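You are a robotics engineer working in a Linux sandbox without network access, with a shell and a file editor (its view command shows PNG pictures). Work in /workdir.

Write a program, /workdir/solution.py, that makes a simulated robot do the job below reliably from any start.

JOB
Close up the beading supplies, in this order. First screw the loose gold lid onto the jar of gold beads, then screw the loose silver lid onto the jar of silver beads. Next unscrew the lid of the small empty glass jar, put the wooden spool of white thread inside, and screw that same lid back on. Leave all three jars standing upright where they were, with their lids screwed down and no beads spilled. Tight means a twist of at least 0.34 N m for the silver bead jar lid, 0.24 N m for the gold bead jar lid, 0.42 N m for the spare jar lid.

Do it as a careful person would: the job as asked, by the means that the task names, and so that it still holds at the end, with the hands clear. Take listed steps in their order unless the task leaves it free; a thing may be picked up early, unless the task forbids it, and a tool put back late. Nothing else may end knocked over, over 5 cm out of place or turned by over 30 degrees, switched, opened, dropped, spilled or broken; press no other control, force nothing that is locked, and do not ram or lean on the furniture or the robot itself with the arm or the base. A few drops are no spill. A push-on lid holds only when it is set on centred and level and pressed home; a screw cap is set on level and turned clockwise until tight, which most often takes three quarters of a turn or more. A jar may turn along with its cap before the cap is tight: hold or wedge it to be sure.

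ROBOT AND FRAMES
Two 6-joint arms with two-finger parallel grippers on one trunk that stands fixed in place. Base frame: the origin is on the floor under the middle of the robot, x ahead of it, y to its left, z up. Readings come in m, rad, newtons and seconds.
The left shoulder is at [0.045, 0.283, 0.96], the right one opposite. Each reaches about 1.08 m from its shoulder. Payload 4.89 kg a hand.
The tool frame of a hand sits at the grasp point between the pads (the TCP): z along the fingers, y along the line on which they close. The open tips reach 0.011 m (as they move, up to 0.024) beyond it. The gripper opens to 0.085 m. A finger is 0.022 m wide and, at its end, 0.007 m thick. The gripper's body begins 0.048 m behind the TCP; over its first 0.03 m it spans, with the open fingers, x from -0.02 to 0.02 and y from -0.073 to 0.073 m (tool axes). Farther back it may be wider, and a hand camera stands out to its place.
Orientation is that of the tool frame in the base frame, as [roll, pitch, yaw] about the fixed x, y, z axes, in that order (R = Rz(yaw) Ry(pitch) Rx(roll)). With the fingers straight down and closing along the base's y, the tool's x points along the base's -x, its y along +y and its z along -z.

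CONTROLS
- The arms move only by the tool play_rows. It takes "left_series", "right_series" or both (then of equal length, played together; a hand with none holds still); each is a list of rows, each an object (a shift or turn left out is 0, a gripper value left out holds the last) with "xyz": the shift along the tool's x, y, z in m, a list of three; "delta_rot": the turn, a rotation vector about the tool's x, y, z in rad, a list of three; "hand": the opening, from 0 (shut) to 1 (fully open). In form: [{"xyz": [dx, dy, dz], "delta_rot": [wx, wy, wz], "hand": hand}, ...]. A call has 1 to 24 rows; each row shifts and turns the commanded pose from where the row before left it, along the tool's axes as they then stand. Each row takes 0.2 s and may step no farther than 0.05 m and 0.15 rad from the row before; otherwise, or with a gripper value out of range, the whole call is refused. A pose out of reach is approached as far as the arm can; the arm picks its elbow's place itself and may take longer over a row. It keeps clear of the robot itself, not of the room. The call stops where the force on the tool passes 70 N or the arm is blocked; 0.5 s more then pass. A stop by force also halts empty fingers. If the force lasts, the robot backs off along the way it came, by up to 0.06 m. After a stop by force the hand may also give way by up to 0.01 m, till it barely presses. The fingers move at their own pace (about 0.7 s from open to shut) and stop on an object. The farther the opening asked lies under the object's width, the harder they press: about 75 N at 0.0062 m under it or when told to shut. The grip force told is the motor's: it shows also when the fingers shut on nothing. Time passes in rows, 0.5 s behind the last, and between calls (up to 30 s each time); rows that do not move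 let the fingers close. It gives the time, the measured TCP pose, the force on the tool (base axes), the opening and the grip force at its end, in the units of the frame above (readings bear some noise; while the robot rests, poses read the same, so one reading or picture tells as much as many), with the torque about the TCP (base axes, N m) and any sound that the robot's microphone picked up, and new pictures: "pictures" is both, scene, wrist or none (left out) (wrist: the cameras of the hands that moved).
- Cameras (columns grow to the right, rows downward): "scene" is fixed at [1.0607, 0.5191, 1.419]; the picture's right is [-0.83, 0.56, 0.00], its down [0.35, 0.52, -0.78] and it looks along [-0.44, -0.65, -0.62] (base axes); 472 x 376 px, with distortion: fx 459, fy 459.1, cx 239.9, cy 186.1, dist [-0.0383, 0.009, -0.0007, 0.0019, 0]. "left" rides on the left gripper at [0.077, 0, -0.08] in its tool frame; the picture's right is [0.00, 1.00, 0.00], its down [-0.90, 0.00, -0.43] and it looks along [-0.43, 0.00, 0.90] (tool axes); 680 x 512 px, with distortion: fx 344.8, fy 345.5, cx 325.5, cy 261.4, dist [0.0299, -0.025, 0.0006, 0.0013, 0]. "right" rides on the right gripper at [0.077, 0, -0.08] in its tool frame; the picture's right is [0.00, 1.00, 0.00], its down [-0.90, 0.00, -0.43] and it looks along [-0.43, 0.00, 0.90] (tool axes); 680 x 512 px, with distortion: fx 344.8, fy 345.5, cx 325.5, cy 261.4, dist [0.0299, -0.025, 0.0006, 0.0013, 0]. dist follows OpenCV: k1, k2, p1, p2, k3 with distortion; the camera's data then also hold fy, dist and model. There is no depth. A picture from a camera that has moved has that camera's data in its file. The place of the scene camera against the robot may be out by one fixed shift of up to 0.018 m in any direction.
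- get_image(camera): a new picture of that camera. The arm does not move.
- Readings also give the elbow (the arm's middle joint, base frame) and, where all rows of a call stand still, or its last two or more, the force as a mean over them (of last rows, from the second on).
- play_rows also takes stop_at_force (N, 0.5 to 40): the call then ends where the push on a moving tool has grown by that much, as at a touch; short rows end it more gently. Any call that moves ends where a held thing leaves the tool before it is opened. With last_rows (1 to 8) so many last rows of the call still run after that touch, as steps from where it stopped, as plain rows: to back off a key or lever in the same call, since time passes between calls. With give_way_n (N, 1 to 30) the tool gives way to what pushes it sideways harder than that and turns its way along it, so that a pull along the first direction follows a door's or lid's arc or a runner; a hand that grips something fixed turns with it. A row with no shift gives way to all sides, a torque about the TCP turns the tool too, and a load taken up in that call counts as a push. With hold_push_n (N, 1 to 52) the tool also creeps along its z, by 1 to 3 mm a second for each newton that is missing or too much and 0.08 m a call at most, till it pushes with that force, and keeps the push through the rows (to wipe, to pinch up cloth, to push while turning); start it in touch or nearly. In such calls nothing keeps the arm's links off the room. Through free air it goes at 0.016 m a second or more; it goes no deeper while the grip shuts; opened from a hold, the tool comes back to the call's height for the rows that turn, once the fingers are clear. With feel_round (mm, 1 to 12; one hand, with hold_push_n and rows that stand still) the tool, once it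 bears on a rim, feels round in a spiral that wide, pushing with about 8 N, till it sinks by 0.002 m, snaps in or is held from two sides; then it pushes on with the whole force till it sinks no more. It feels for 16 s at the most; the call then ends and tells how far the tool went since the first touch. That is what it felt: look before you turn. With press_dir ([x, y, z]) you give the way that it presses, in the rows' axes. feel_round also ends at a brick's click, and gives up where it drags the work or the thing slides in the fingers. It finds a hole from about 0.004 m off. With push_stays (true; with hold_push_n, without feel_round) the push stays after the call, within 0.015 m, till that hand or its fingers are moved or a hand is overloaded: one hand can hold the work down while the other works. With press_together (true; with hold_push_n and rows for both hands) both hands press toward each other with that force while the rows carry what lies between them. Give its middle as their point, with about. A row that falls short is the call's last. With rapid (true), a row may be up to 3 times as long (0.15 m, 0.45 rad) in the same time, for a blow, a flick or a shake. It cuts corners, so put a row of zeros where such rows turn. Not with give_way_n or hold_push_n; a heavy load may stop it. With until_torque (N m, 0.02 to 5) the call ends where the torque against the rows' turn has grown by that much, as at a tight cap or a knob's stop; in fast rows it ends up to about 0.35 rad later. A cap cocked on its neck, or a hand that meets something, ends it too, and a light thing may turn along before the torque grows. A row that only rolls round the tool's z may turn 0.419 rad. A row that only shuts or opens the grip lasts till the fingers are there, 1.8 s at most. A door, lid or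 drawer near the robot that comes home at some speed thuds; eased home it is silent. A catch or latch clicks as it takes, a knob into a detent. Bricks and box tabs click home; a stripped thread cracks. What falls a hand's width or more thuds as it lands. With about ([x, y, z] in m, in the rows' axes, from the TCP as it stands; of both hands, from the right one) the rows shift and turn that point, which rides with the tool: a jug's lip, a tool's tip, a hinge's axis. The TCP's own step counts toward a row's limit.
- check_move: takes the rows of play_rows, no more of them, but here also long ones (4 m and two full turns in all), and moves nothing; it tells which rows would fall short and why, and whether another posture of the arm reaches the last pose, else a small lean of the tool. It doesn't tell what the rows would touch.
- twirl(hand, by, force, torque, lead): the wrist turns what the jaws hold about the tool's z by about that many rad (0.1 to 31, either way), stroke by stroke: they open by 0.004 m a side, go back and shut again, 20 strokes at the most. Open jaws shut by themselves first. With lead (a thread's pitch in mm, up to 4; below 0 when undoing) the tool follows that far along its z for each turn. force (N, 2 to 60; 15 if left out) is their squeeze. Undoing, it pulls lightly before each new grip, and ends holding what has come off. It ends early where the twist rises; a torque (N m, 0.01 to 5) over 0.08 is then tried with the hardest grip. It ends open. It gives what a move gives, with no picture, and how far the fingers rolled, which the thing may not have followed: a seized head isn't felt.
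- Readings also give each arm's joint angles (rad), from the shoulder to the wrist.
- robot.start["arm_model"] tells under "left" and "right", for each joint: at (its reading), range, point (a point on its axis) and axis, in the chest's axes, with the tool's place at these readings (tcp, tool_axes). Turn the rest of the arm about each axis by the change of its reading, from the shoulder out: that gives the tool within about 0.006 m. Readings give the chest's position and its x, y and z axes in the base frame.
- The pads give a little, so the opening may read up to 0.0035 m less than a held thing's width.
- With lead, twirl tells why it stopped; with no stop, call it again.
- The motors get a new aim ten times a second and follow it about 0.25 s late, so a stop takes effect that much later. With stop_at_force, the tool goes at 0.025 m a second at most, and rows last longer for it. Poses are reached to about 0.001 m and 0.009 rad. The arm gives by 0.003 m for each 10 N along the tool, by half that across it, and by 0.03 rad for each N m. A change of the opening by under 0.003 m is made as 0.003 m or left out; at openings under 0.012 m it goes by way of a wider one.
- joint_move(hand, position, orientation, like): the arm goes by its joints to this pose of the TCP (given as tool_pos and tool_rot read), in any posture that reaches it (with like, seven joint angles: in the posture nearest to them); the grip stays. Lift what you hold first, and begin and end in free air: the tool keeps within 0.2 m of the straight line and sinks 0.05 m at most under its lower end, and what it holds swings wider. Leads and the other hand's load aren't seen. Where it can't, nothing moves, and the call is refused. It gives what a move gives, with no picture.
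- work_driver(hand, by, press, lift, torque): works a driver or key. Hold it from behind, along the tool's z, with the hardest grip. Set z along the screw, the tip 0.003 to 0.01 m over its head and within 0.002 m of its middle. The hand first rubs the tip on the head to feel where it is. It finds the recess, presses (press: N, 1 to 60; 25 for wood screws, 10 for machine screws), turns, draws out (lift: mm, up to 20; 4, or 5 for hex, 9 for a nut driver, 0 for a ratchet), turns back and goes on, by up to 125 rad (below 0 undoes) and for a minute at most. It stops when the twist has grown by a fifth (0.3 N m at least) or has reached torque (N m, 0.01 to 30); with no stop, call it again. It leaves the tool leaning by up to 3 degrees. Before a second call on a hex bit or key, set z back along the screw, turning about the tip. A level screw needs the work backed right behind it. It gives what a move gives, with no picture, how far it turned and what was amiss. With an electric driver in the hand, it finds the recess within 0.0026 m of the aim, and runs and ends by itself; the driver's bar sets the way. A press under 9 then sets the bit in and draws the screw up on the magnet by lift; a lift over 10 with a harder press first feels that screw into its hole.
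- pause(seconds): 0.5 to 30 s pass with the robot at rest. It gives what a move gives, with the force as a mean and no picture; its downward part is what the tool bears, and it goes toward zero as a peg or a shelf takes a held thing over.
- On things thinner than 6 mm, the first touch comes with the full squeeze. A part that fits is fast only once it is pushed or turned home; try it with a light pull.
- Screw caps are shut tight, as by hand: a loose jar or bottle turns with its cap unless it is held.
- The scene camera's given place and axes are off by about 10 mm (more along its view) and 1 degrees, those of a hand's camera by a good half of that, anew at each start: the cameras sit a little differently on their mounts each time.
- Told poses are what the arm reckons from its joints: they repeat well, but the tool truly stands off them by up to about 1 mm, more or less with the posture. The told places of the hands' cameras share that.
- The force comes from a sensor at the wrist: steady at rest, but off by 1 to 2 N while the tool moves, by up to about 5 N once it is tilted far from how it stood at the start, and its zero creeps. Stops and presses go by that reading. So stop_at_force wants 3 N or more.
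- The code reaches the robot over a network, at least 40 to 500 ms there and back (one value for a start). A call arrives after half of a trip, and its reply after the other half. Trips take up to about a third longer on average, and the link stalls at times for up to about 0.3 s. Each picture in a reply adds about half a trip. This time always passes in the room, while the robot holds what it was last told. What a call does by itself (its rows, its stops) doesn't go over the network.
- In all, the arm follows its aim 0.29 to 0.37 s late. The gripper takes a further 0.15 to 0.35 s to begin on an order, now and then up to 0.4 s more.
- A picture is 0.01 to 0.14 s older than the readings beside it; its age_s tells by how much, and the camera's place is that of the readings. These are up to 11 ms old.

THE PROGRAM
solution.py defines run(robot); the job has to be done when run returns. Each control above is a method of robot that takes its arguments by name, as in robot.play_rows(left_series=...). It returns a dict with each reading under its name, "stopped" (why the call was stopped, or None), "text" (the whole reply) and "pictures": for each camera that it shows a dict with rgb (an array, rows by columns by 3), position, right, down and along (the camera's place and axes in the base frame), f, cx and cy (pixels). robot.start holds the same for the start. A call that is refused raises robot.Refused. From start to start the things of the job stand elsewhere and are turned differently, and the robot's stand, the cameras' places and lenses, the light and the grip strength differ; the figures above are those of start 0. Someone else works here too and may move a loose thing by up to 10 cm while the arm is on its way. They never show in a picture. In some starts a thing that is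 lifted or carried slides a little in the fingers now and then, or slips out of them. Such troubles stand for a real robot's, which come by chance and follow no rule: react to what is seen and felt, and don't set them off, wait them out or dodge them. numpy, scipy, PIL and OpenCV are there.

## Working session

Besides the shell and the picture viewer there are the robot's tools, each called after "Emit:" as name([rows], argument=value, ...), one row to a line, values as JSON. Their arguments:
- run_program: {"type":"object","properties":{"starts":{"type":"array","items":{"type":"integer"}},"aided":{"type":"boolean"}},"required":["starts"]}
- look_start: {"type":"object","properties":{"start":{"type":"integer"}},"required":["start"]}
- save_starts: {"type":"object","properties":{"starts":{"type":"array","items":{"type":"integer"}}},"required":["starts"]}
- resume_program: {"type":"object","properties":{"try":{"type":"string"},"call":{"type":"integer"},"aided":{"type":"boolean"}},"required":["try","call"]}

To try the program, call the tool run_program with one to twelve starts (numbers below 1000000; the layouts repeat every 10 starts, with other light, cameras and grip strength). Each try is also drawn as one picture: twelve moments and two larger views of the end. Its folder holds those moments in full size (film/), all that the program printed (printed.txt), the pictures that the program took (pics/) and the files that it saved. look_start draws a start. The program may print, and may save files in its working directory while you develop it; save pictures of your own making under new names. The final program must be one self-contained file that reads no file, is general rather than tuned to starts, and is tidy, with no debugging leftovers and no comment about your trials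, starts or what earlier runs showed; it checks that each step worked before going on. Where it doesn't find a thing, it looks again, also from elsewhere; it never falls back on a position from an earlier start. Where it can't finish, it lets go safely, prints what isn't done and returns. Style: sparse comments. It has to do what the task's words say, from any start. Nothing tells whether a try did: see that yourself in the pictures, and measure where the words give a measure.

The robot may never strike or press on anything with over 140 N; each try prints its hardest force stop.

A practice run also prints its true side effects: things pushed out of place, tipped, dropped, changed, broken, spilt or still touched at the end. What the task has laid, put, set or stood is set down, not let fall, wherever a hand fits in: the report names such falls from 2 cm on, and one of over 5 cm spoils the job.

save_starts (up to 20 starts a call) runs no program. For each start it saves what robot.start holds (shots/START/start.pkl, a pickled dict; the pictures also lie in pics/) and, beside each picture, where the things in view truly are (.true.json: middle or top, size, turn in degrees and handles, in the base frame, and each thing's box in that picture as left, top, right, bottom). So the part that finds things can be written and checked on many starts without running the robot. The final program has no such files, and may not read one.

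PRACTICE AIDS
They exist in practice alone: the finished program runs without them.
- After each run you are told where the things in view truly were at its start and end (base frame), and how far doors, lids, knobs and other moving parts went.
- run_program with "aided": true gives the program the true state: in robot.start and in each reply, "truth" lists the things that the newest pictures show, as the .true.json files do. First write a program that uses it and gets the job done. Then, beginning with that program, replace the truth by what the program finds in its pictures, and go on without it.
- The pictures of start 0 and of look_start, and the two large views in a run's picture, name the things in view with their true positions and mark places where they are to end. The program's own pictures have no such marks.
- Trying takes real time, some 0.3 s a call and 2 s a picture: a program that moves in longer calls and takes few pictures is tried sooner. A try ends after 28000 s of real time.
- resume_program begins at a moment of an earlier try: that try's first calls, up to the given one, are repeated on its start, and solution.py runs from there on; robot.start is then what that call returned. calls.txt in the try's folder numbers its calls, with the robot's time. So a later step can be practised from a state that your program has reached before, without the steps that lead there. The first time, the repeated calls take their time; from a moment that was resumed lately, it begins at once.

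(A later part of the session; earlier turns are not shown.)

View /workdir/m_scene.png

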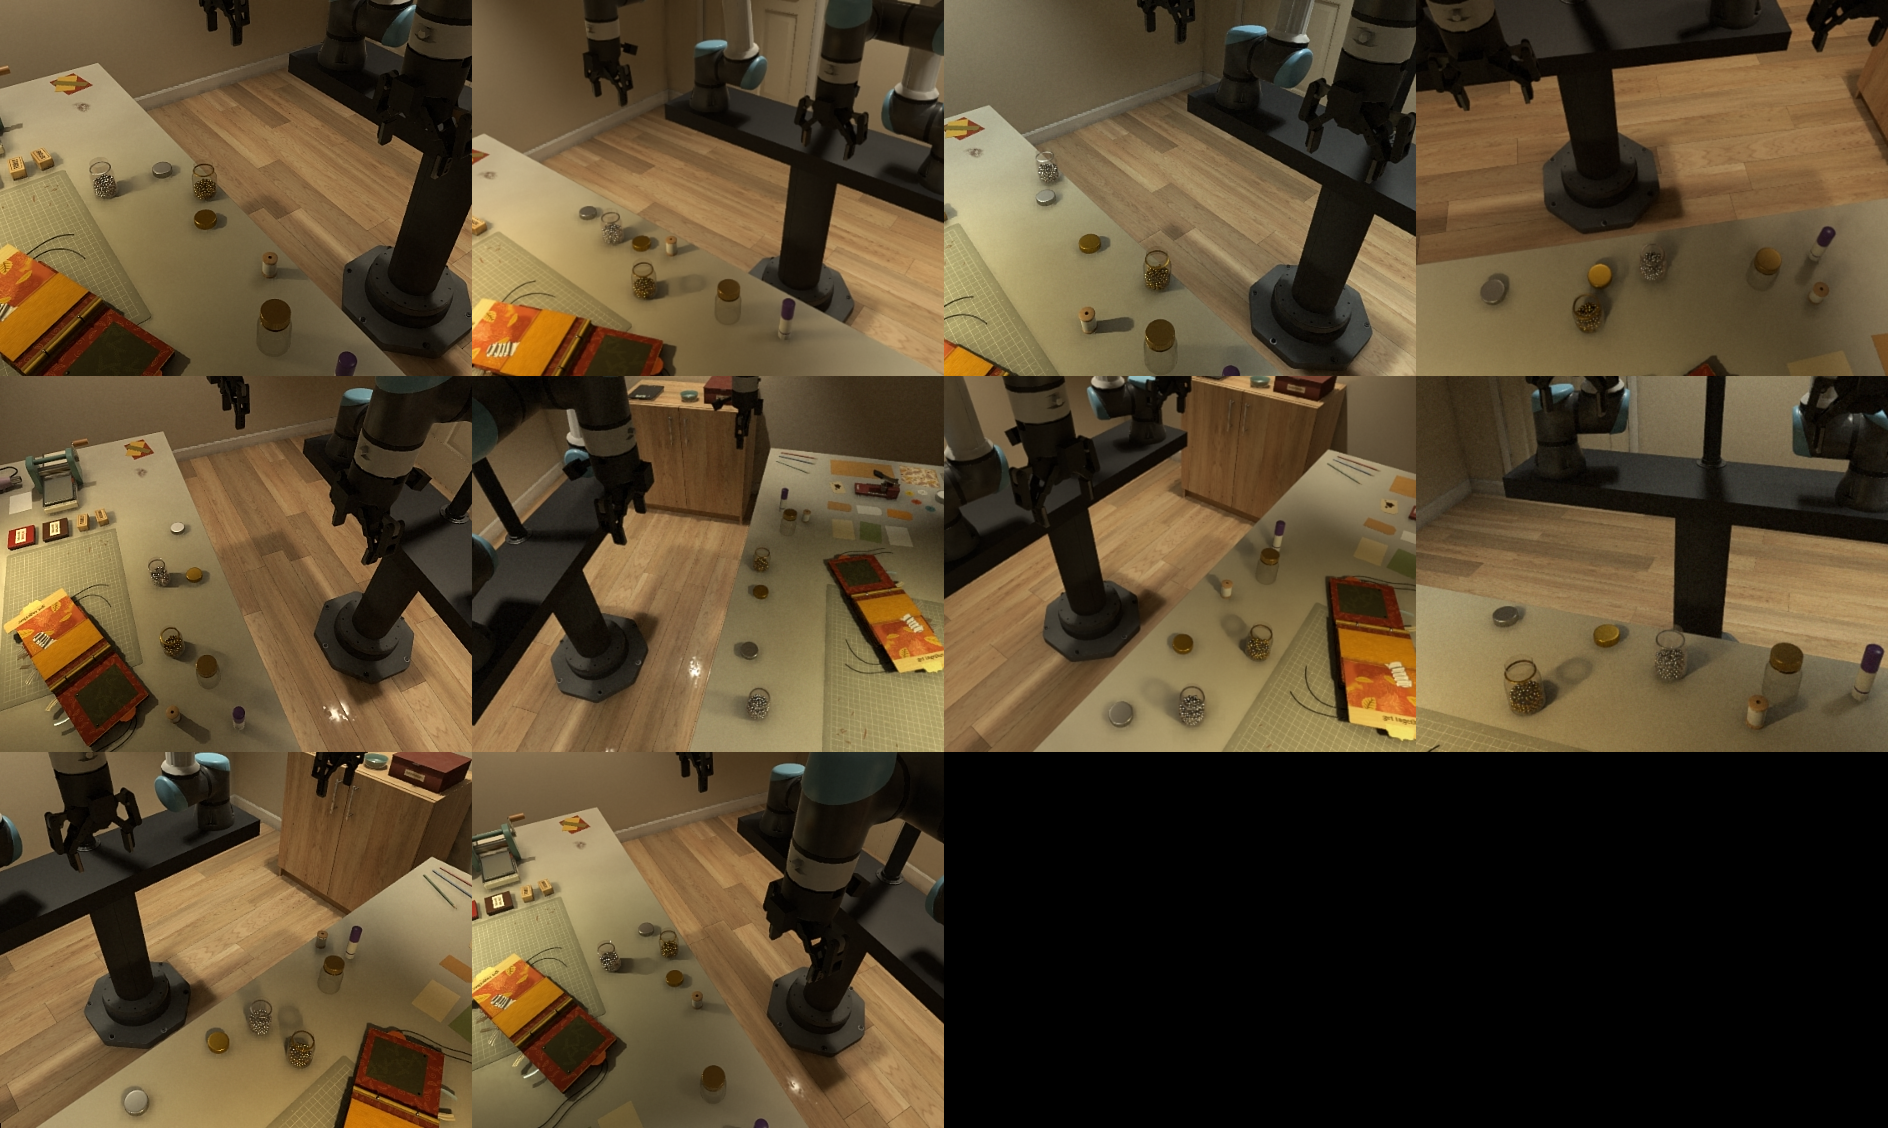

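View /workdir/m_right.png

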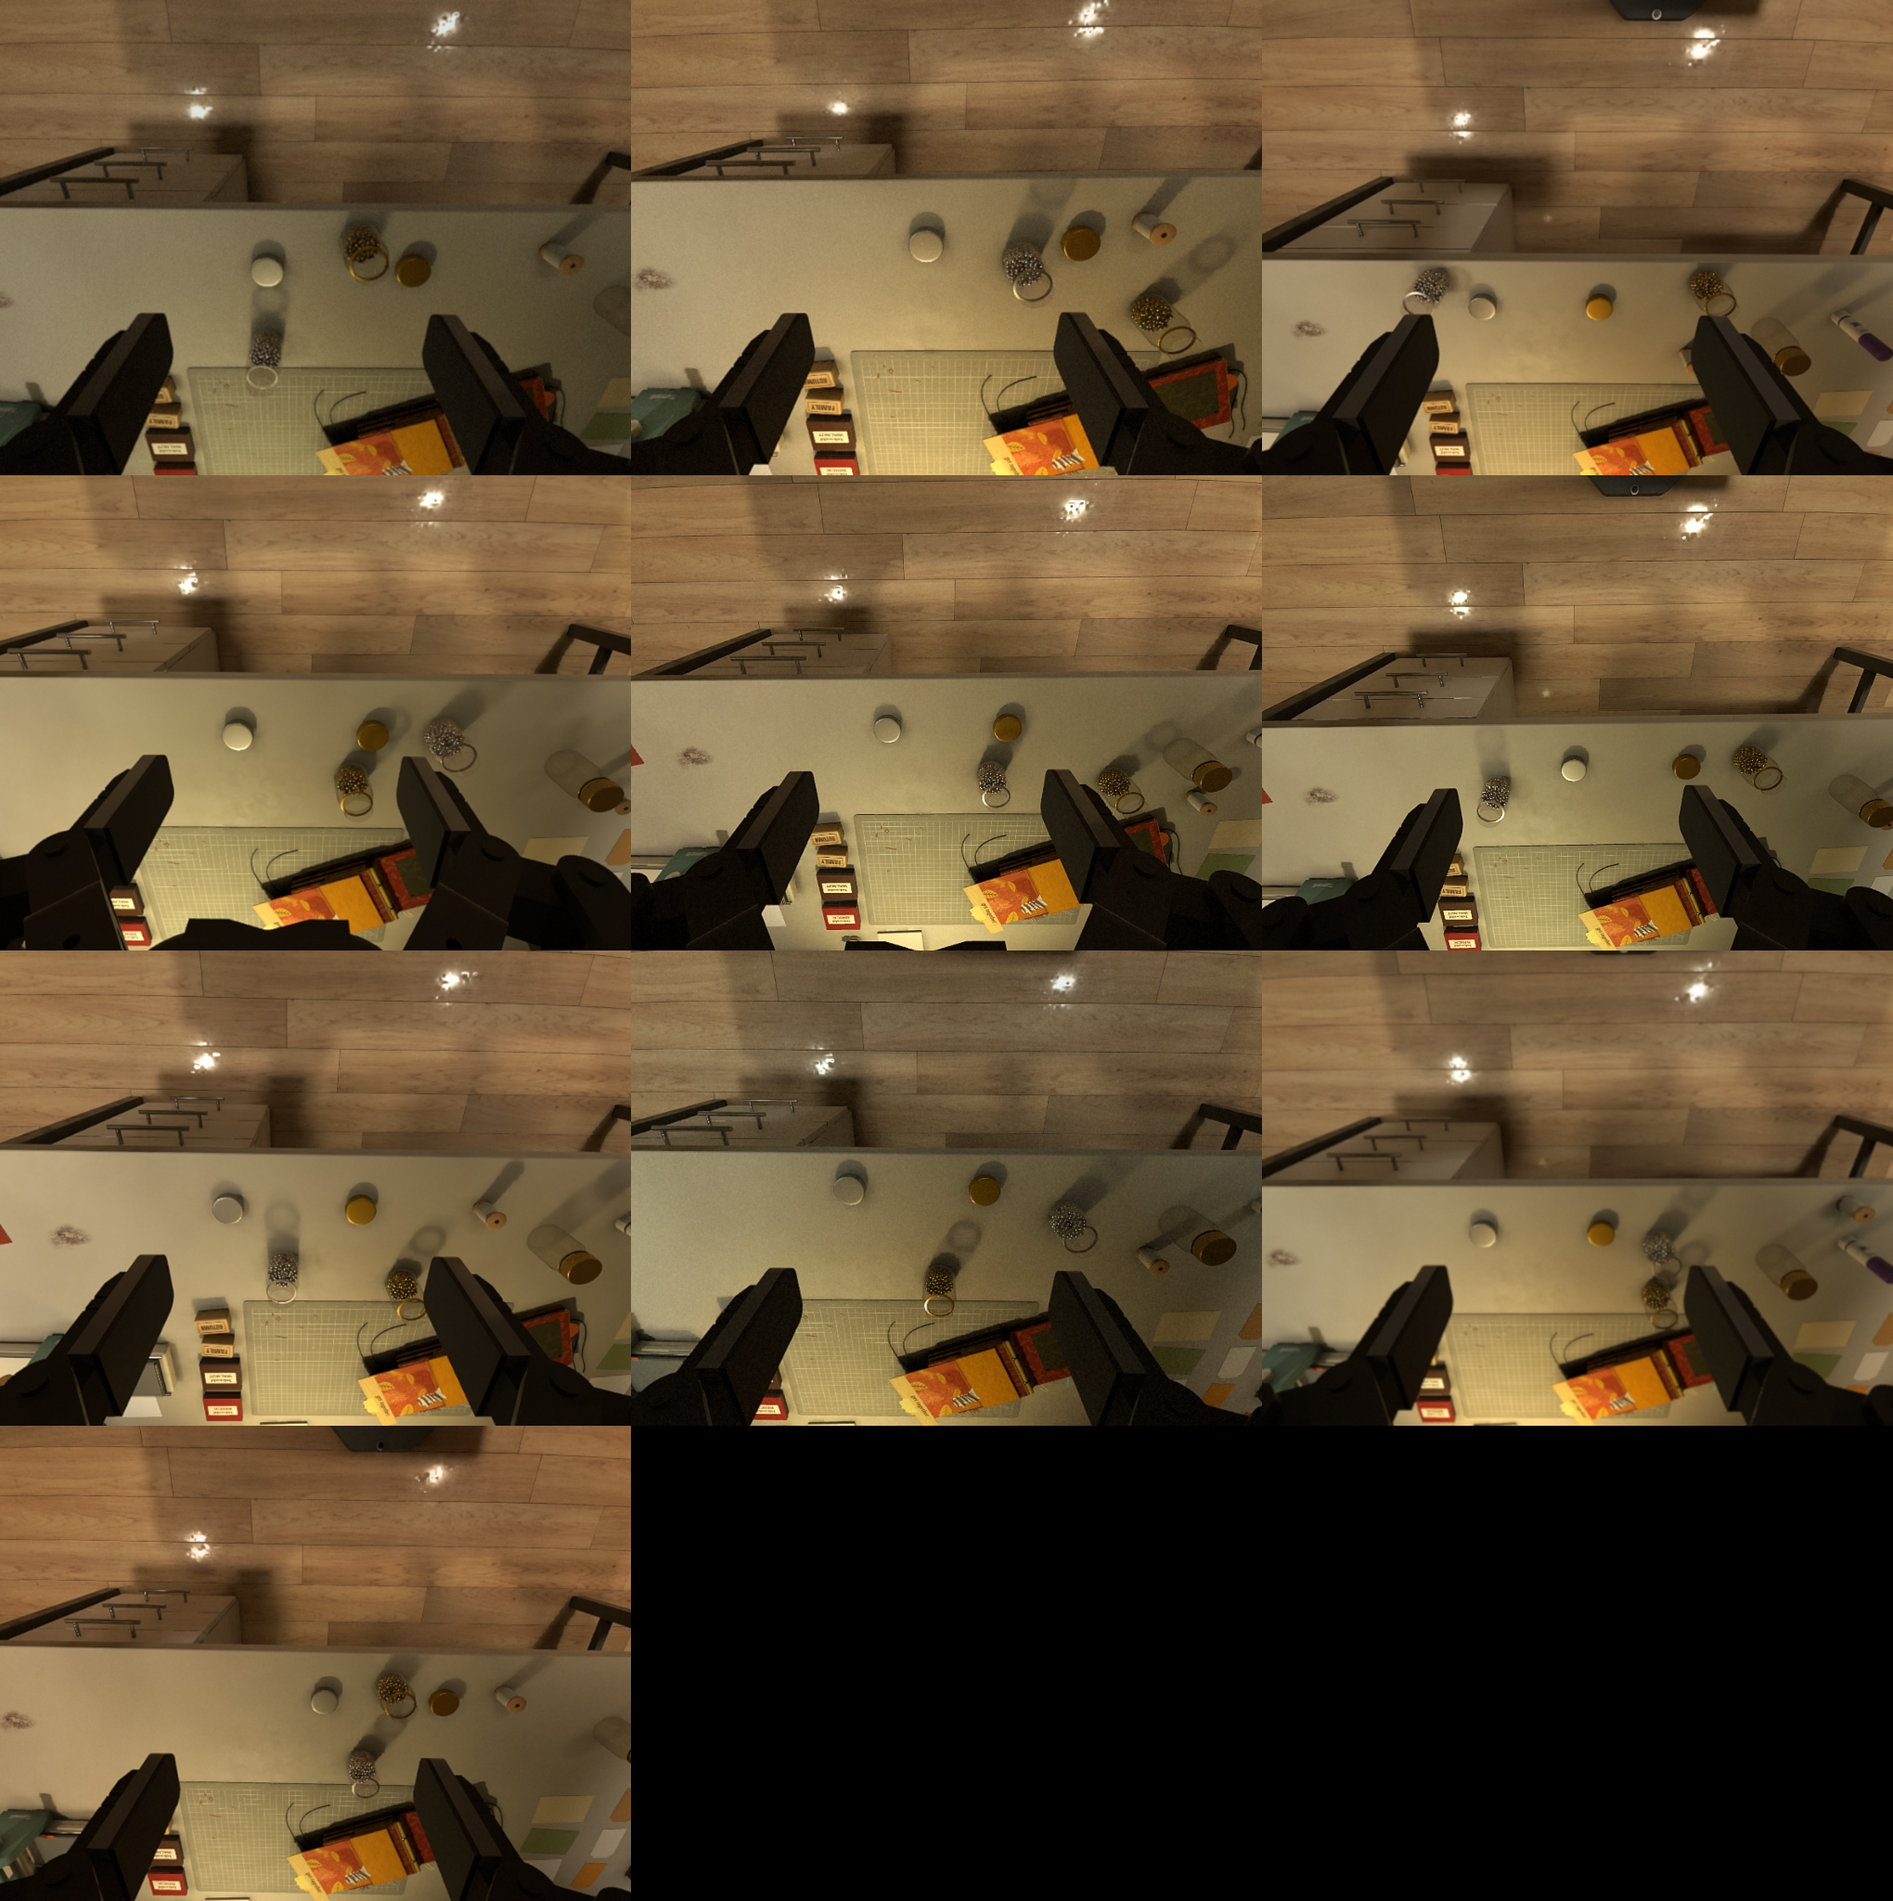

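```bash
mkdir -p /workdir/dev && cd /workdir/dev && cat > lib0.py <<'E'
import math, pickle
import numpy as np
from scipy.spatial.transform import Rotation as Rot
np.set_printoptions(precision=4, suppress=True, linewidth=200)

def down(yaw=0.0):
    return Rot.from_euler('z', yaw).as_matrix() @ np.diag([-1.0, 1.0, -1.0])

class Bot:
    def __init__(s, robot):
        s.r = robot; s.last = dict(robot.start); s.truth = {}; s.shots = []
        s.take(robot.start)
    def take(s, rep):
        s.last.update(rep); s.rep = rep
        t = rep.get('truth')
        if t:
            if isinstance(t, dict): t = t.get('things', t)
            for x in t: s.truth[x['name']] = x
        return rep
    def T(s, n): return np.array(s.truth[n]['centre'], float)
    def pos(s, h): return np.array(s.last[h + '_tool_pos'], float)
    def R(s, h): return Rot.from_euler('xyz', s.last[h + '_tool_rot']).as_matrix()
    def yaw(s, h):
        R = s.R(h); return math.atan2(-R[1, 0], -R[0, 0])
    def rows(s, h, p, R=None, step=0.04, turn=0.14):
        p0, R0 = s.pos(h), s.R(h)
        R = R0 if R is None else R
        rv = Rot.from_matrix(R0.T @ R).as_rotvec()
        d = np.asarray(p, float) - p0
        n = max(1, math.ceil(np.linalg.norm(d) / step), math.ceil(np.linalg.norm(rv) / turn))
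        out = []; Rk = R0
        for i in range(n):
            out.append({'xyz': (Rk.T @ d / n).tolist(), 'delta_rot': (rv / n).tolist()})
            Rk = Rk @ Rot.from_rotvec(rv / n).as_matrix()
        return out
    def play(s, h, rows, **kw):
        for i in range(0, len(rows), 24):
            rep = s.take(s.r.play_rows(**{h + '_series': rows[i:i + 24]}, **kw))
            if rep['stopped']: print('   stopped:', rep['stopped']); break
        return rep
    def move(s, h, p, R=None, grip=None, step=0.04, turn=0.14, **kw):
        rows = s.rows(h, p, R, step, turn)
        if grip is not None: rows[0]['hand'] = min(1.0, grip / 0.085)
        return s.play(h, rows, **kw)
    def grip(s, h, w): return s.play(h, [{'hand': min(1.0, w / 0.085)}])
    def shot(s, cam, tag=''):
        rep = s.take(s.r.get_image(camera=cam))
        pic = dict(rep['pictures'][cam]); pic.update(cam=cam, tag=tag, truth=dict(s.truth))
        if cam != 'scene': pic.update(tool=s.pos(cam), R=s.R(cam), width=s.last[cam + '_grip_width'])
        s.shots.append(pic); return pic
    def st(s, h, tag=''):
        L = s.last
        print(f"{tag:14s} t={L['time_s']:.1f} p={s.pos(h)} yaw={s.yaw(h):.3f} F={L[h+'_force']} M={L[h+'_ft_torque']} w={L[h+'_grip_width']} ff={L[h+'_finger_force']} q7={L[h+'_joint angles'][-1]}", [l for l in s.rep['text'].split('\n') if not l.startswith(('left_', 'right_', 'chest', 'time_s'))])
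    def save(s): pickle.dump(s.shots, open('shots.pkl', 'wb'))
E
cat > e1.py <<'E'
def run(robot):
    b = Bot(robot); h = 'right'
    print(robot.start.get('truth'))
    print([m for m in dir(robot) if not m.startswith('_')])
    lid = b.T('gold bead jar lid'); jar = b.T('gold bead jar')
    b.move(h, [lid[0], lid[1], 0.90], down(0)); b.st(h, 'above'); print(b.rep['text']); print(b.rep.keys())
    b.shot(h); print(b.rep['text']); print(b.rep.keys())
    b.move(h, [jar[0], jar[1], 0.90], down(0)); b.shot(h)
    b.move(h, [jar[0], jar[1], 0.865], down(0)); b.shot(h)
    b.move(h, [lid[0], lid[1], 0.90], down(1.0), grip=0.065); b.st(h)
    b.move(h, [lid[0], lid[1], 0.80], down(1.0)); b.shot(h); b.st(h)
    b.move(h, [lid[0], lid[1], 0.76], down(1.0), stop_at_force=5, step=0.005); b.st(h, 'touch')
    z = b.pos(h)[2]
    b.move(h, [lid[0], lid[1], z + 0.006], down(1.0)); b.st(h)
    b.grip(h, 0.040); b.st(h, 'grip'); b.shot(h)
    b.move(h, [lid[0], lid[1], 0.88], down(1.0)); b.st(h, 'lift'); b.shot(h)
    b.move(h, [jar[0], jar[1], 0.88], down(2.0)); b.st(h, 'over'); b.shot(h)
    b.move(h, [jar[0], jar[1], 0.83], down(2.0), stop_at_force=4, step=0.003); b.st(h, 'touch'); b.shot(h); b.shot('scene')
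    print(b.truth['gold bead jar lid'], b.truth['gold bead jar'])
    for i in range(14):
        b.play(h, [{'delta_rot': [0, 0, 0.1]}] * 3, hold_push_n=10); b.st(h, f'turn{i}')
        if i % 3 == 2:
            b.shot(h); print([(b.truth[n]['centre'], b.truth[n]['yaw'], b.truth[n]['tilt']) for n in ('gold bead jar lid', 'gold bead jar')])
    b.save()
E
cat lib0.py e1.py > ../solution.py
```

```text
(no output)
```

Emit:
run_program(starts=[0], aided=true)

```text
start 0: the program ran to its end; ended at 40 s after 38 calls; force stops 0; side effects: gold bead jar/cap is still touched; picture: runs/002_start0/film.png
truly, at the start (base frame, m): gold bead jar middle [0.706, -0.158, 0.791], turned 86.0 degrees; silver bead jar middle [0.887, -0.289, 0.791], turned -68.0 degrees; spare jar middle [0.8, 0.218, 0.791], turned -90.0 degrees; thread spool middle [0.72, 0.099, 0.771], turned 18.0 degrees; spare jar lid middle [0.8, 0.218, 0.829], turned -90.0 degrees; glue stick middle [0.77, 0.338, 0.798], turned -90.0 degrees; silver bead jar lid middle [0.75, -0.282, 0.757], turned -90.0 degrees; gold bead jar lid middle [0.75, -0.082, 0.757], turned -90.0 degrees
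truly, at the end (base frame, m): gold bead jar middle [0.707, -0.158, 0.792], turned 75.0 degrees; silver bead jar middle [0.887, -0.289, 0.791], turned -68.0 degrees; spare jar middle [0.8, 0.218, 0.791], turned -90.0 degrees; thread spool middle [0.72, 0.099, 0.771], turned 18.0 degrees; gold bead jar lid middle [0.706, -0.158, 0.829], turned 87.0 degrees; silver bead jar lid middle [0.75, -0.282, 0.757], turned -90.0 degrees; spare jar lid middle [0.8, 0.218, 0.829], turned -90.0 degrees; glue stick middle [0.77, 0.338, 0.798], turned -90.0 degrees; album tie middle [1.059, -0.157, 0.753]; album tie middle [1.078, -0.18, 0.753]; grid craft mat middle [1.109, -0.179, 0.751], turned -90.0 degrees; rubber stamp middle [0.975, -0.475, 0.764], turned -84.0 degrees; olive album page middle [1.107, -0.033, 0.773], turned to -0.0 degrees (shut 0.0, open 180.0); striped album page middle [1.11, -0.033, 0.782], turned to -0.0 degrees (shut 0.0, open 180.0); brown album page middle [1.108, -0.033, 0.764], turned to -0.0 degrees (shut 0.0, open 180.0); paper bag album middle [1.106, -0.03, 0.767], turned -66.0 degrees
truly, parts that move: red album page turns from 0 (shut) to 180 (open) degrees: 180.5 at the start, 180.5 to 180.5 on the way, 180.5 at the end; album cover turns from 0 (shut) to 180 (open) degrees: 180.5 at the start, 180.5 to 180.5 on the way, 180.5 at the end; striped album page turns from 0 (shut) to 180 (open) degrees: -0 at the start, -0 to -0 on the way, -0 at the end; olive album page turns from 0 (shut) to 180 (open) degrees: -0 at the start, -0 to -0 on the way, -0 at the end; brown album page turns from 0 (shut) to 180 (open) degrees: -0 at the start, -0 to -0 on the way, -0 at the end
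rn about the tool's z of: [3.84, -2.094]"]
[([0.707, -0.158, 0.831], -84.0, 0), ([0.707, -0.158, 0.791], 82.0, 0)]
turn3          t=26.5 p=[ 0.7067 -0.1575  0.8469] yaw=0.807 F=[-2.4, -0.1, 11.0] M=[-0.03, 0.03, 0.05] w=0.0452 ff=43.6 q7=-0.613 ["right joints allow a turn about the tool's z of: [3.665, -2.443]"]
turn4          t=27.8 p=[ 0.7068 -0.1574  0.8467] yaw=0.503 F=[-1.3, -0.3, 8.6] M=[0.05, 0.12, 0.08] w=0.0452 ff=43.5 q7=-0.309 ["right joints allow a turn about the tool's z of: [3.316, -2.618]"]
turn5          t=29.1 p=[ 0.7069 -0.1573  0.8465] yaw=0.201 F=[-2.1, -0.2, 10.9] M=[0.01, 0.07, 0.07] w=0.0452 ff=43.5 q7=-0.007 ["right joints allow a turn about the tool's z of: [2.967, -2.967]"]
[([0.707, -0.157, 0.831], -136.0, 0), ([0.707, -0.157, 0.791], 81.0, 0)]
turn6          t=30.5 p=[ 0.7069 -0.1572  0.8464] yaw=-0.093 F=[-1.7, 0.2, 10.6] M=[0.02, 0.04, 0.07] w=0.0452 ff=42.9 q7=0.286 ["right joints allow a turn about the tool's z of: [2.618, -3.316]"]
turn7          t=31.8 p=[ 0.7069 -0.1574  0.8463] yaw=-0.398 F=[-0.7, -0.3, 8.7] M=[-0.01, 0.13, 0.07] w=0.0452 ff=43.5 q7=0.592 ["right joints allow a turn about the tool's z of: [2.443, -3.665]"]
turn8          t=33.1 p=[ 0.7068 -0.1574  0.8462] yaw=-0.700 F=[0.5, -1.3, 8.7] M=[-0.04, 0.07, 0.04] w=0.0452 ff=42.6 q7=0.894 ["right joints allow a turn about the tool's z of: [2.094, -3.84]"]
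[([0.707, -0.158, 0.83], 172.0, 0), ([0.707, -0.158, 0.792], 79.0, 0)]
turn9          t=34.5 p=[ 0.7068 -0.1574  0.846 ] yaw=-0.997 F=[0.4, -1.0, 7.9] M=[-0.06, 0.1, 0.06] w=0.0452 ff=43.0 q7=1.19 ["right joints allow a turn about the tool's z of: [1.745, -4.189]"]
turn10         t=35.8 p=[ 0.7067 -0.1575  0.8457] yaw=-1.297 F=[-0.5, -1.9, 10.4] M=[0.06, 0.05, 0.05] w=0.0452 ff=43.3 q7=1.492 ["right joints allow a turn about the tool's z of: [1.571, -4.538]"]
turn11         t=37.1 p=[ 0.7062 -0.1578  0.8455] yaw=-1.596 F=[-0.2, -0.4, 8.2] M=[0.05, 0.14, 0.04] w=0.0452 ff=43.7 q7=1.789 ["right joints allow a turn about the tool's z of: [1.222, -4.712]"]
[([0.706, -0.158, 0.83], 121.0, 0), ([0.707, -0.158, 0.792], 76.0, 0)]
turn12         t=38.5 p=[ 0.7064 -0.1578  0.8453] yaw=-1.898 F=[-0.1, -1.8, 10.2] M=[0.05, 0.06, 0.07] w=0.0452 ff=43.6 q7=2.089 ["right joints allow a turn about the tool's z of: [0.873, -5.061]"]
turn13         t=39.9 p=[ 0.7064 -0.1578  0.8452] yaw=-2.198 F=[-1.3, -1.1, 8.6] M=[0.09, 0.11, 0.07] w=0.0452 ff=43.2 q7=2.389 ["right joints allow a turn about the tool's z of: [0.524, -5.411]"]
```

```bash
cd /workdir; ls runs/002_start0 runs/002_start0/*/ | head -70; head -c 9000 runs/002_start0/printed.txt | cut -c1-700
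```

```text
runs/002_start0:
calls.txt
film
film.png
pics
printed.txt
shots.pkl
solution.py

runs/002_start0/film/:
00_0s.png
01_7s.png
02_7s.png
03_14s.png
04_21s.png
05_21s.png
06_21s.png
07_26s.png
08_32s.png
09_37s.png
10_37s.png
11_40s.png

runs/002_start0/pics/:
000_left.json
000_left.png
000_right.json
000_right.png
000_scene.json
000_scene.png
002_right.json
002_right.png
004_right.json
004_right.png
006_right.json
006_right.png
010_right.json
010_right.png
015_right.json
015_right.png
017_right.json
017_right.png
019_right.json
019_right.png
022_right.json
022_right.png
023_scene.json
023_scene.png
027_right.json
027_right.png
032_right.json
032_right.png
037_right.json
037_right.png
042_right.json
042_right.png
[{'name': 'gold bead jar', 'centre': [0.706, -0.158, 0.791], 'size': [0.054, 0.054, 0.083], 'yaw': 86.0, 'tilt': 0, 'foot_top_z': [0.75, 0.833]}, {'name': 'silver bead jar', 'centre': [0.887, -0.289, 0.791], 'size': [0.054, 0.054, 0.083], 'yaw': -68.0, 'tilt': 0, 'foot_top_z': [0.75, 0.833]}, {'name': 'spare jar', 'centre': [0.8, 0.218, 0.791], 'size': [0.054, 0.054, 0.083], 'yaw': -90.0, 'tilt': 0, 'foot_top_z': [0.75, 0.833]}, {'name': 'thread spool', 'centre': [0.72, 0.099, 0.771], 'size': [0.028, 0.028, 0.043], 'yaw': 18.0, 'tilt': 0, 'foot_top_z': [0.75, 0.793]}, {'name': 'spare jar lid', 'centre': [0.8, 0.218, 0.829], 'size': [0.046, 0.046, 0.015], 'yaw': -90.0, 'tilt': 0, 'foot_top_z'
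['Refused', 'start']
above          t=2.2 p=[ 0.7499 -0.081   0.9002] yaw=-0.000 F=[0.2, -0.5, 0.0] M=[0.08, 0.02, 0.02] w=0.0851 ff=0.2 q7=0.283 ["right joints allow a turn about the tool's z of: [2.793, -3.316]"]
time_s: 2.2
left_tool_pos: [0.5882, 0.2286, 1.0471]
left_tool_rot: [-3.14, 0.001, 3.141]
left_force: [-0.3, 0.6, 0.6]
left_ft_torque: [-0.1, -0.04, 0.02]
left_grip_width: 0.0851
left_finger_force: 0.1
left_joint angles: [0.106, 0.152, 0.0, 1.655, 1.806, 1.569, 0.106]
left_elbow: [0.123, 0.406, 1.3799]
right_tool_pos: [0.7499, -0.081, 0.9002]
right_tool_rot: [-3.14, -0.004, -3.142]
right_force: [0.2, -0.5, 0.0]
right_ft_torque: [0.08, 0.02, 0.02]
right_grip_width: 0.0851
right_finger_force: 0.2
right_joint angles: [0.281, 0.744, 0.0, 1.166, 1.906, 1.573, 0.283]
right_elbow: [0.335, -0.3332, 1.2729]
right joints allow a turn about the tool's z of: [2.793, -3.316]
chest position: [0.0, -0.0, 0.9599]
chest axes: [[1.0, 0.0001, 0.0], [-0.0001, 1.0, -0.0001], [0.0, 0.0001, 1.0]]
dict_keys(['stopped', 'text', 'time_s', 'left_tool_pos', 'left_tool_rot', 'left_force', 'left_ft_torque', 'left_grip_width', 'left_finger_force', 'left_joint angles', 'left_elbow', 'right_tool_pos', 'right_tool_rot', 'right_force', 'right_ft_torque', 'right_grip_width', 'right_finger_force', 'right_joint angles', 'right_elbow', "right joints allow a turn about the tool's z of", 'chest position', 'chest axes', 'truth', 'pictures'])
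taken
dict_keys(['stopped', 'text', 'taken', 'truth', 'pictures'])
               t=7.0 p=[ 0.7497 -0.0823  0.9001] yaw=1.002 F=[0.0, -0.4, 0.3] M=[0.09, -0.02, 0.01] w=0.0653 ff=0.1 q7=-0.723 ["right joints allow a turn about the tool's z of: [3.665, -2.269]"]
               t=8.3 p=[ 0.7499 -0.082   0.7997] yaw=1.001 F=[-0.6, -0.1, 0.7] M=[0.05, -0.11, 0.03] w=0.0653 ff=0.0 q7=-0.719 ['taken']
   stopped: stopped in row 8 (right hand): the force on the tool changed by as much as was asked; the commanded pose now lies on the row's line, as far along as the tool got
touch          t=10.8 p=[ 0.75   -0.0824  0.7674] yaw=1.001 F=[-0.2, 0.0, 1.6] M=[0.04, -0.03, 0.04] w=0.0653 ff=0.1 q7=-0.719 ["right joints allow a turn about the tool's z of: [3.665, -2.269]", "stopped in row 8 (right hand): the force on the tool changed by as much as was asked; the commanded pose now lies on the row's line, as far along as the tool got"]
               t=11.7 p=[ 0.7499 -0.0823  0.7732] yaw=1.001 F=[0.0, -0.1, -0.1] M=[0.05, 0.0, 0.01] w=0.0653 ff=0.1 q7=-0.719 ["right joints allow a turn about the tool's z of: [3.665, -2.269]"]
grip           t=13.8 p=[ 0.75   -0.0823  0.7732] yaw=1.001 F=[0.1, 0.1, 0.1] M=[0.02, 0.01, 0.0] w=0.0452 ff=43.6 q7=-0.719 ["right joints allow a turn about the tool's z of: [3.665, -2.269]"]
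lift           t=15.2 p=[ 0.7499 -0.0825  0.8796] yaw=1.000 F=[0.3, -0.2, 0.0] M=[0.04, 0.02, 0.01] w=0.0452 ff=42.7 q7=-0.721 ["right joints allow a turn about the tool's z of: [3.665, -2.269]"]
over           t=17.6 p=[ 0.7062 -0.1574  0.8808] yaw=1.993 F=[-0.4, 0.4, 0.2] M=[-0.04, -0.07, 0.01] w=0.0452 ff=43.3 q7=-1.803 ["right joints allow a turn about the tool's z of: [4.712, -1.222]"]
   stopped: stopped in row 13 (right hand): the force on the tool changed by as much as was asked; the commanded pose now lies on the row's line, as far along as the tool got
touch          t=21.0 p=[ 0.706  -0.1577  0.8476] yaw=2.002 F=[0.2, 0.2, 1.3] M=[0.02, 0.02, 0.01] w=0.0452 ff=43.6 q7=-1.81 ["right joints allow a turn about the tool's z of: [4.712, -1.222]", "stopped in row 13 (right hand): the force on the tool changed by as much as was asked; the commanded pose now lies on the row's line, as far along as the tool got"]
{'name': 'gold bead jar lid', 'centre': [0.706, -0.158, 0.832], 'size': [0.046, 0.046, 0.015], 'yaw': -33.0, 'tilt': 0, 'foot_top_z': [0.824, 0.84]} {'name': 'gold bead jar', 'centre': [0.706, -0.157, 0.792], 'size': [0.054, 0.054, 0.083], 'yaw': 86.0, 'tilt': 0, 'foot_top_z': [0.75, 0.833]}
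turn0          t=22.5 p=[ 0.7066 -0.1578  0.8474] yaw=1.704 F=[-2.1, -0.5, 10.9] M=[-0.02, 0.12, 0.07] w=0.0452 ff=43.6 q7=-1.51 ["right joints allow a turn about the tool's z of: [4.538, -1.396]"]
turn1          t=23.8 p=[ 0.7066 -0.1577  0.8472] yaw=1.405 F=[-1.8, -0.5, 9.1] M=[0.05, 0.06, 0.06] w=0.0452 ff=43.7 q7=-1.211 ["right joints allow a turn about the tool's z of: [4.189, -1.745]"]
turn2          t=25.1 p=[ 0.7066 -0.1577  0.847 ] yaw=1.107 F=[-1.6, -0.4, 8.9] M=[0.05, 0.1, 0.06] w=0.0452 ff=43.7 q7=-0.913 ["right joints allow a turn about the tool's z of: [3.84, -2.094]"]
[([0.707, -0.158, 0.831], -84.0, 0), ([0.707, -0.158, 0.791], 82.0, 0)]
turn3          t=26.5 p=[ 0.7067 -0.1575  0.8469] yaw=0.807 F=[-2.4, -0.1, 11.0] M=[-0.03, 0.03, 0.05] w=0.0452 ff=43.6 q7=-0.613 ["right joints allow a turn about the tool's z of: [3.665, -2.443]"]
turn4          t=27.8 p=[ 0.7068 -0.1574  0.8467] yaw=0.503 F=[-1.3, -0.3, 8.6] M=[0.05, 0.12, 0.08] w=0.0452 ff=43.5 q7=-0.309 ["right joints allow a turn about the tool's z of: [3.316, -2.618]"]
turn5          t=29.1 p=[ 0.7069 -0.1573  0.8465] yaw=0.201 F=[-2.1, -0.2, 10.9] M=[0.01, 0.07, 0.07] w=0.0452 ff=43.5 q7=-0.007 ["right joints allow a turn about the tool's z of: [2.967, -2.967]"]
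[([0.707, -0.157, 0.831], -136.0, 0), ([0.707, -0.157, 0.791], 81.0, 0)]
turn6          t=30.5 p=[ 0.7069 -0.1572  0.8464] yaw=-0.093 F=[-1.7, 0.2, 10.6] M=[0.02, 0.04, 0.07] w=0.0452 ff=42.9 q7=0.286 ["right joints allow a turn about the tool's z of: [2.618, -3.316]"]
turn7          t=31.8 p=[ 0.7069 -0.1574  0.8463] yaw=-0.398 F=[-0.7, -0.3, 8.7] M=[-0.01, 0.13, 0.07] w=0.0452 ff=43.5 q7=0.592 ["right joints allow a turn about the tool's z of: [2.443, -3.665]"]
turn8          t=33.1 p=[ 0.7068 -0.1574  0.8462] yaw=-0.700 F=[0.5, -1.3, 8.7] M=[-0.04, 0.07, 0.04] w=0.0452 ff=42.6 q7=0.894 ["right joints allow a turn about the tool's z of: [2.094, -3.84]"]
[([0.707, -0.158, 0.83], 172.0, 0), ([0.707, -0.158, 0.792], 79.0, 0)]
turn9          t=34.5 p=[ 0.7068 -0.1574  0.846 ] yaw=-0.997 F=[0.4, -1.0, 7.9] M=[-0.06, 0.1, 0.06] w=0.0452 ff=43.0 q7=1.19 ["right joints allow a turn about the tool's z of: [1.745, -4.189]"]
turn10         t=35.8 p=[ 0.7067 -0.1575  0.8457] yaw=-1.297 F=[-0.5, -1.9, 10.4] M=[0.06, 0.05, 0.05] w=0.0452 ff=43.3 q7=1.492 ["right joints allow a turn about the tool's z of: [1.571, -4.538]"]
turn11         t=37.1 p=[ 0.7062 -0.1578  0.8455] yaw=-1.596 F=[-0.2, -0.4, 8.2] M=[0.05, 0.14, 0.04] w=0.0452 ff=43.7 q7=1.789 ["right joints allow a turn about the tool's z of: [1.222, -4.712]"]
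[([0.706, -0.158, 0.83], 121.0, 0), ([0.707, -0.158, 0.792], 76.0, 0)]
turn12         t=38.5 p=[ 0.7064 -0.1578  0.8453] yaw=-1.898 F=[-0.1, -1.8, 10.2] M=[0.05, 0.06, 0.07] w=0.0452 ff=43.6 q7=2.089 ["right joints allow a turn about the tool's z of: [0.873, -5.061]"]
turn13         t=39.9 p=[ 0.7064 -0.1578  0.8452] yaw=-2.198 F=[-1.3, -1.1, 8.6] M=[0.09, 0.11, 0.07] w=0.0452 ff=43.2 q7=2.389 ["right joints allow a turn about the tool's z of: [0.524, -5.411]"]
```

```bash
cd /workdir; cat > dev/mont.py <<'E'
import sys
from PIL import Image
out, cols, scale = sys.argv[1], int(sys.argv[2]), float(sys.argv[3])
ims=[Image.open(f).convert('RGB') for f in sys.argv[4:]]
w=int(max(i.size[0] for i in ims)*scale); h=int(max(i.size[1] for i in ims)*scale)
M=Image.new('RGB',(w*cols,h*((len(ims)+cols-1)//cols)))
for k,im in enumerate(ims): M.paste(im.resize((int(im.size[0]*scale),int(im.size[1]*scale)),Image.LANCZOS),((k%cols)*w,(k//cols)*h))
M.save(out)
E
P=runs/002_start0/pics; python3 dev/mont.py m.png 3 0.9 $P/00[246]_right.png $P/010_right.png $P/019_right.png $P/022_right.png
```

```text
(no output)
```

View /workdir/m.png

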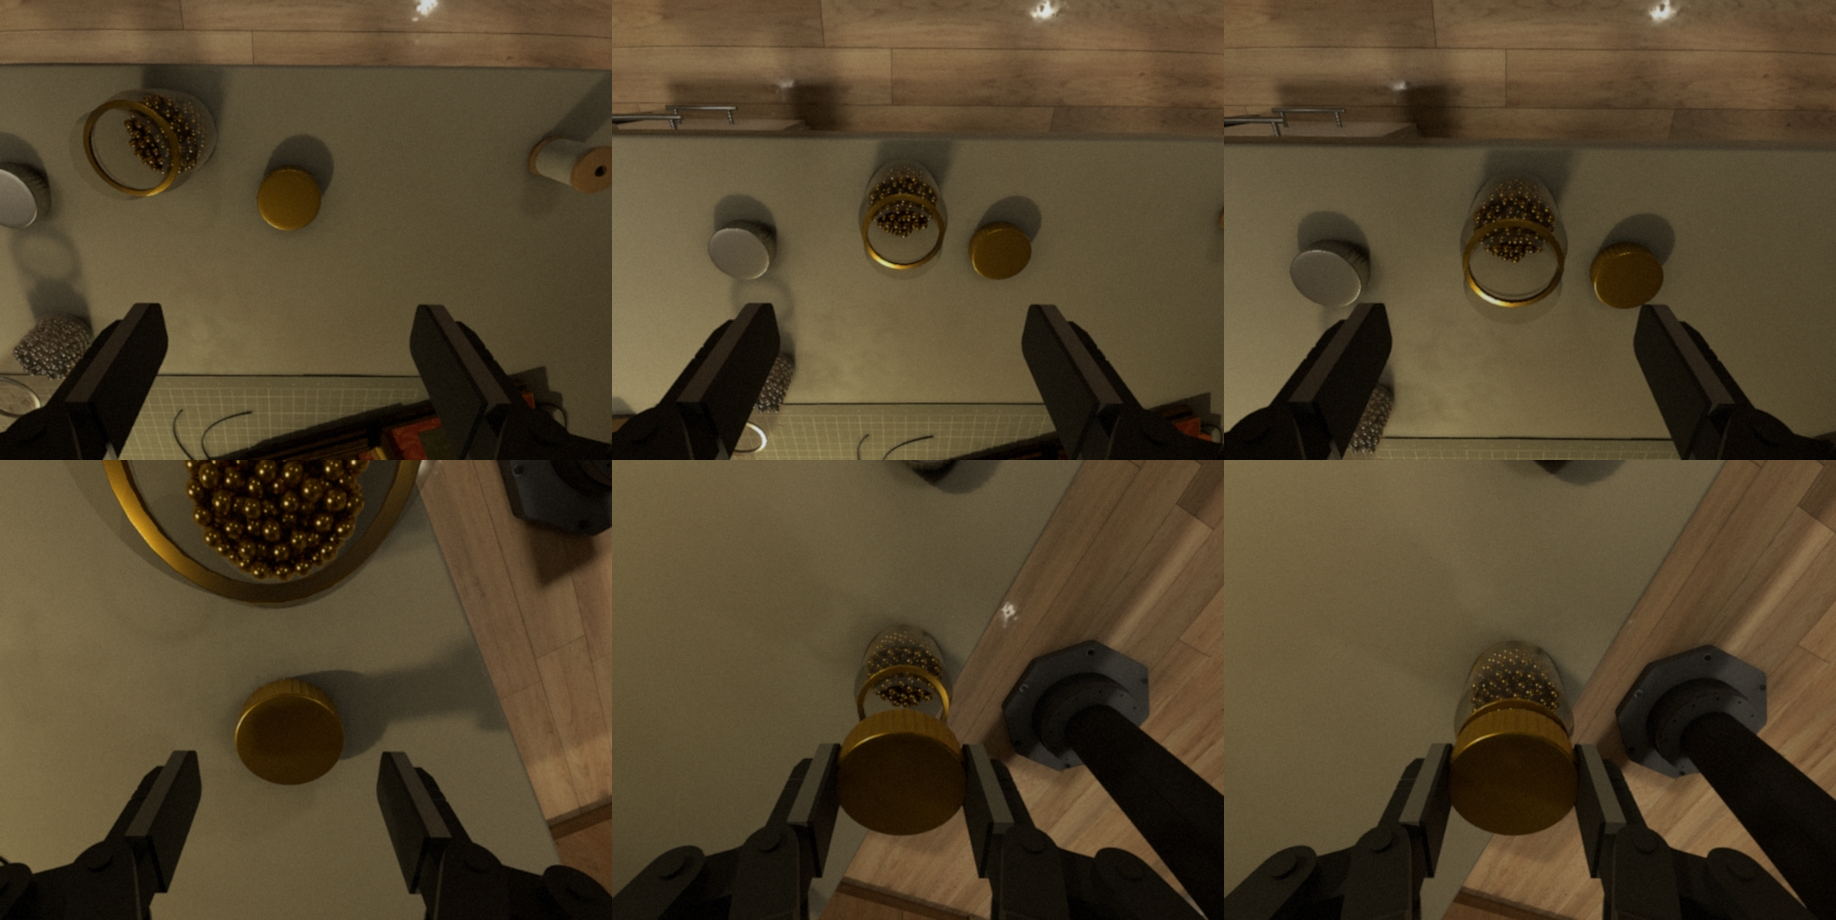

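```bash
cd /workdir/dev; tail -3 ../runs/002_start0/calls.txt | cut -c1-200
python3 - <<'E'
s=open('lib0.py').read()
s=s.replace("""if not l.startswith(('left_', 'right_', 'chest', 'time_s'))]""","""if not l.startswith(('left_', 'right_', 'chest', 'time_s', 'right joints', 'left joints', 'taken'))]""").replace("print('   stopped:', rep['stopped']); break","break")
s=s.replace("    def save(s)","""    def tr(s, *names):
        s.take(s.r.get_image(camera='scene')); print('     ', [(n, s.truth[n]['centre'], s.truth[n]['yaw'], s.truth[n]['tilt']) for n in names])
    def save(s)""")
open('lib0.py','w').write(s)
E
cat > e2.py <<'E'
def run(robot):
    b = Bot(robot); h = 'right'
    N = ('gold bead jar lid', 'gold bead jar')
    b.play(h, [{}]); b.st(h); b.tr(*N)
    p = b.pos(h)
    b.play(h, [{'xyz': [0, 0, -0.002]}]); b.grip(h, 0.06); b.st(h, 'open')
    b.play(h, [{'delta_rot': [0, 0, -0.4]}] * 10); b.st(h, 'back')
    b.grip(h, 0.0); b.st(h, 'shut')
    b.play(h, [{}] * 8, hold_push_n=50); b.st(h, 'press'); b.tr(*N)
    for i in range(16):
        b.play(h, [{'delta_rot': [0, 0, 0.05]}] * 4, hold_push_n=50); b.st(h, f'turn{i}')
        if i % 2: b.tr(*N)
    b.play(h, [{'xyz': [0, 0, -0.01]}]); b.st(h)
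    b.grip(h, 0.06); b.st(h, 'open'); b.tr(*N)
    b.move(h, b.pos(h) + [0, 0, 0.1])
    h = 'left'; N = ('spare jar lid', 'spare jar')
    jar = b.T('spare jar')
    b.move(h, [jar[0], jar[1], 0.90], down(-1.0), grip=0.06); b.st(h)
    b.move(h, [jar[0], jar[1], 0.8445], down(-1.0)); b.st(h)
    b.grip(h, 0.0); b.st(h, 'shut')
    b.play(h, [{}] * 8, hold_push_n=50); b.st(h, 'press'); b.tr(*N)
    for i in range(8):
        b.play(h, [{'delta_rot': [0, 0, -0.03]}] * 3, hold_push_n=50); b.st(h, f'turn{i}')
        if i % 2: b.tr(*N)
    b.grip(h, 0.06); b.st(h, 'open'); b.tr(*N)
    b.move(h, b.pos(h) + [0, 0, 0.1])
E
cat lib0.py e2.py > ../solution.py
```

```text
36 37.2 s get_image
37 38.5 s play_rows
38 39.9 s play_rows
```

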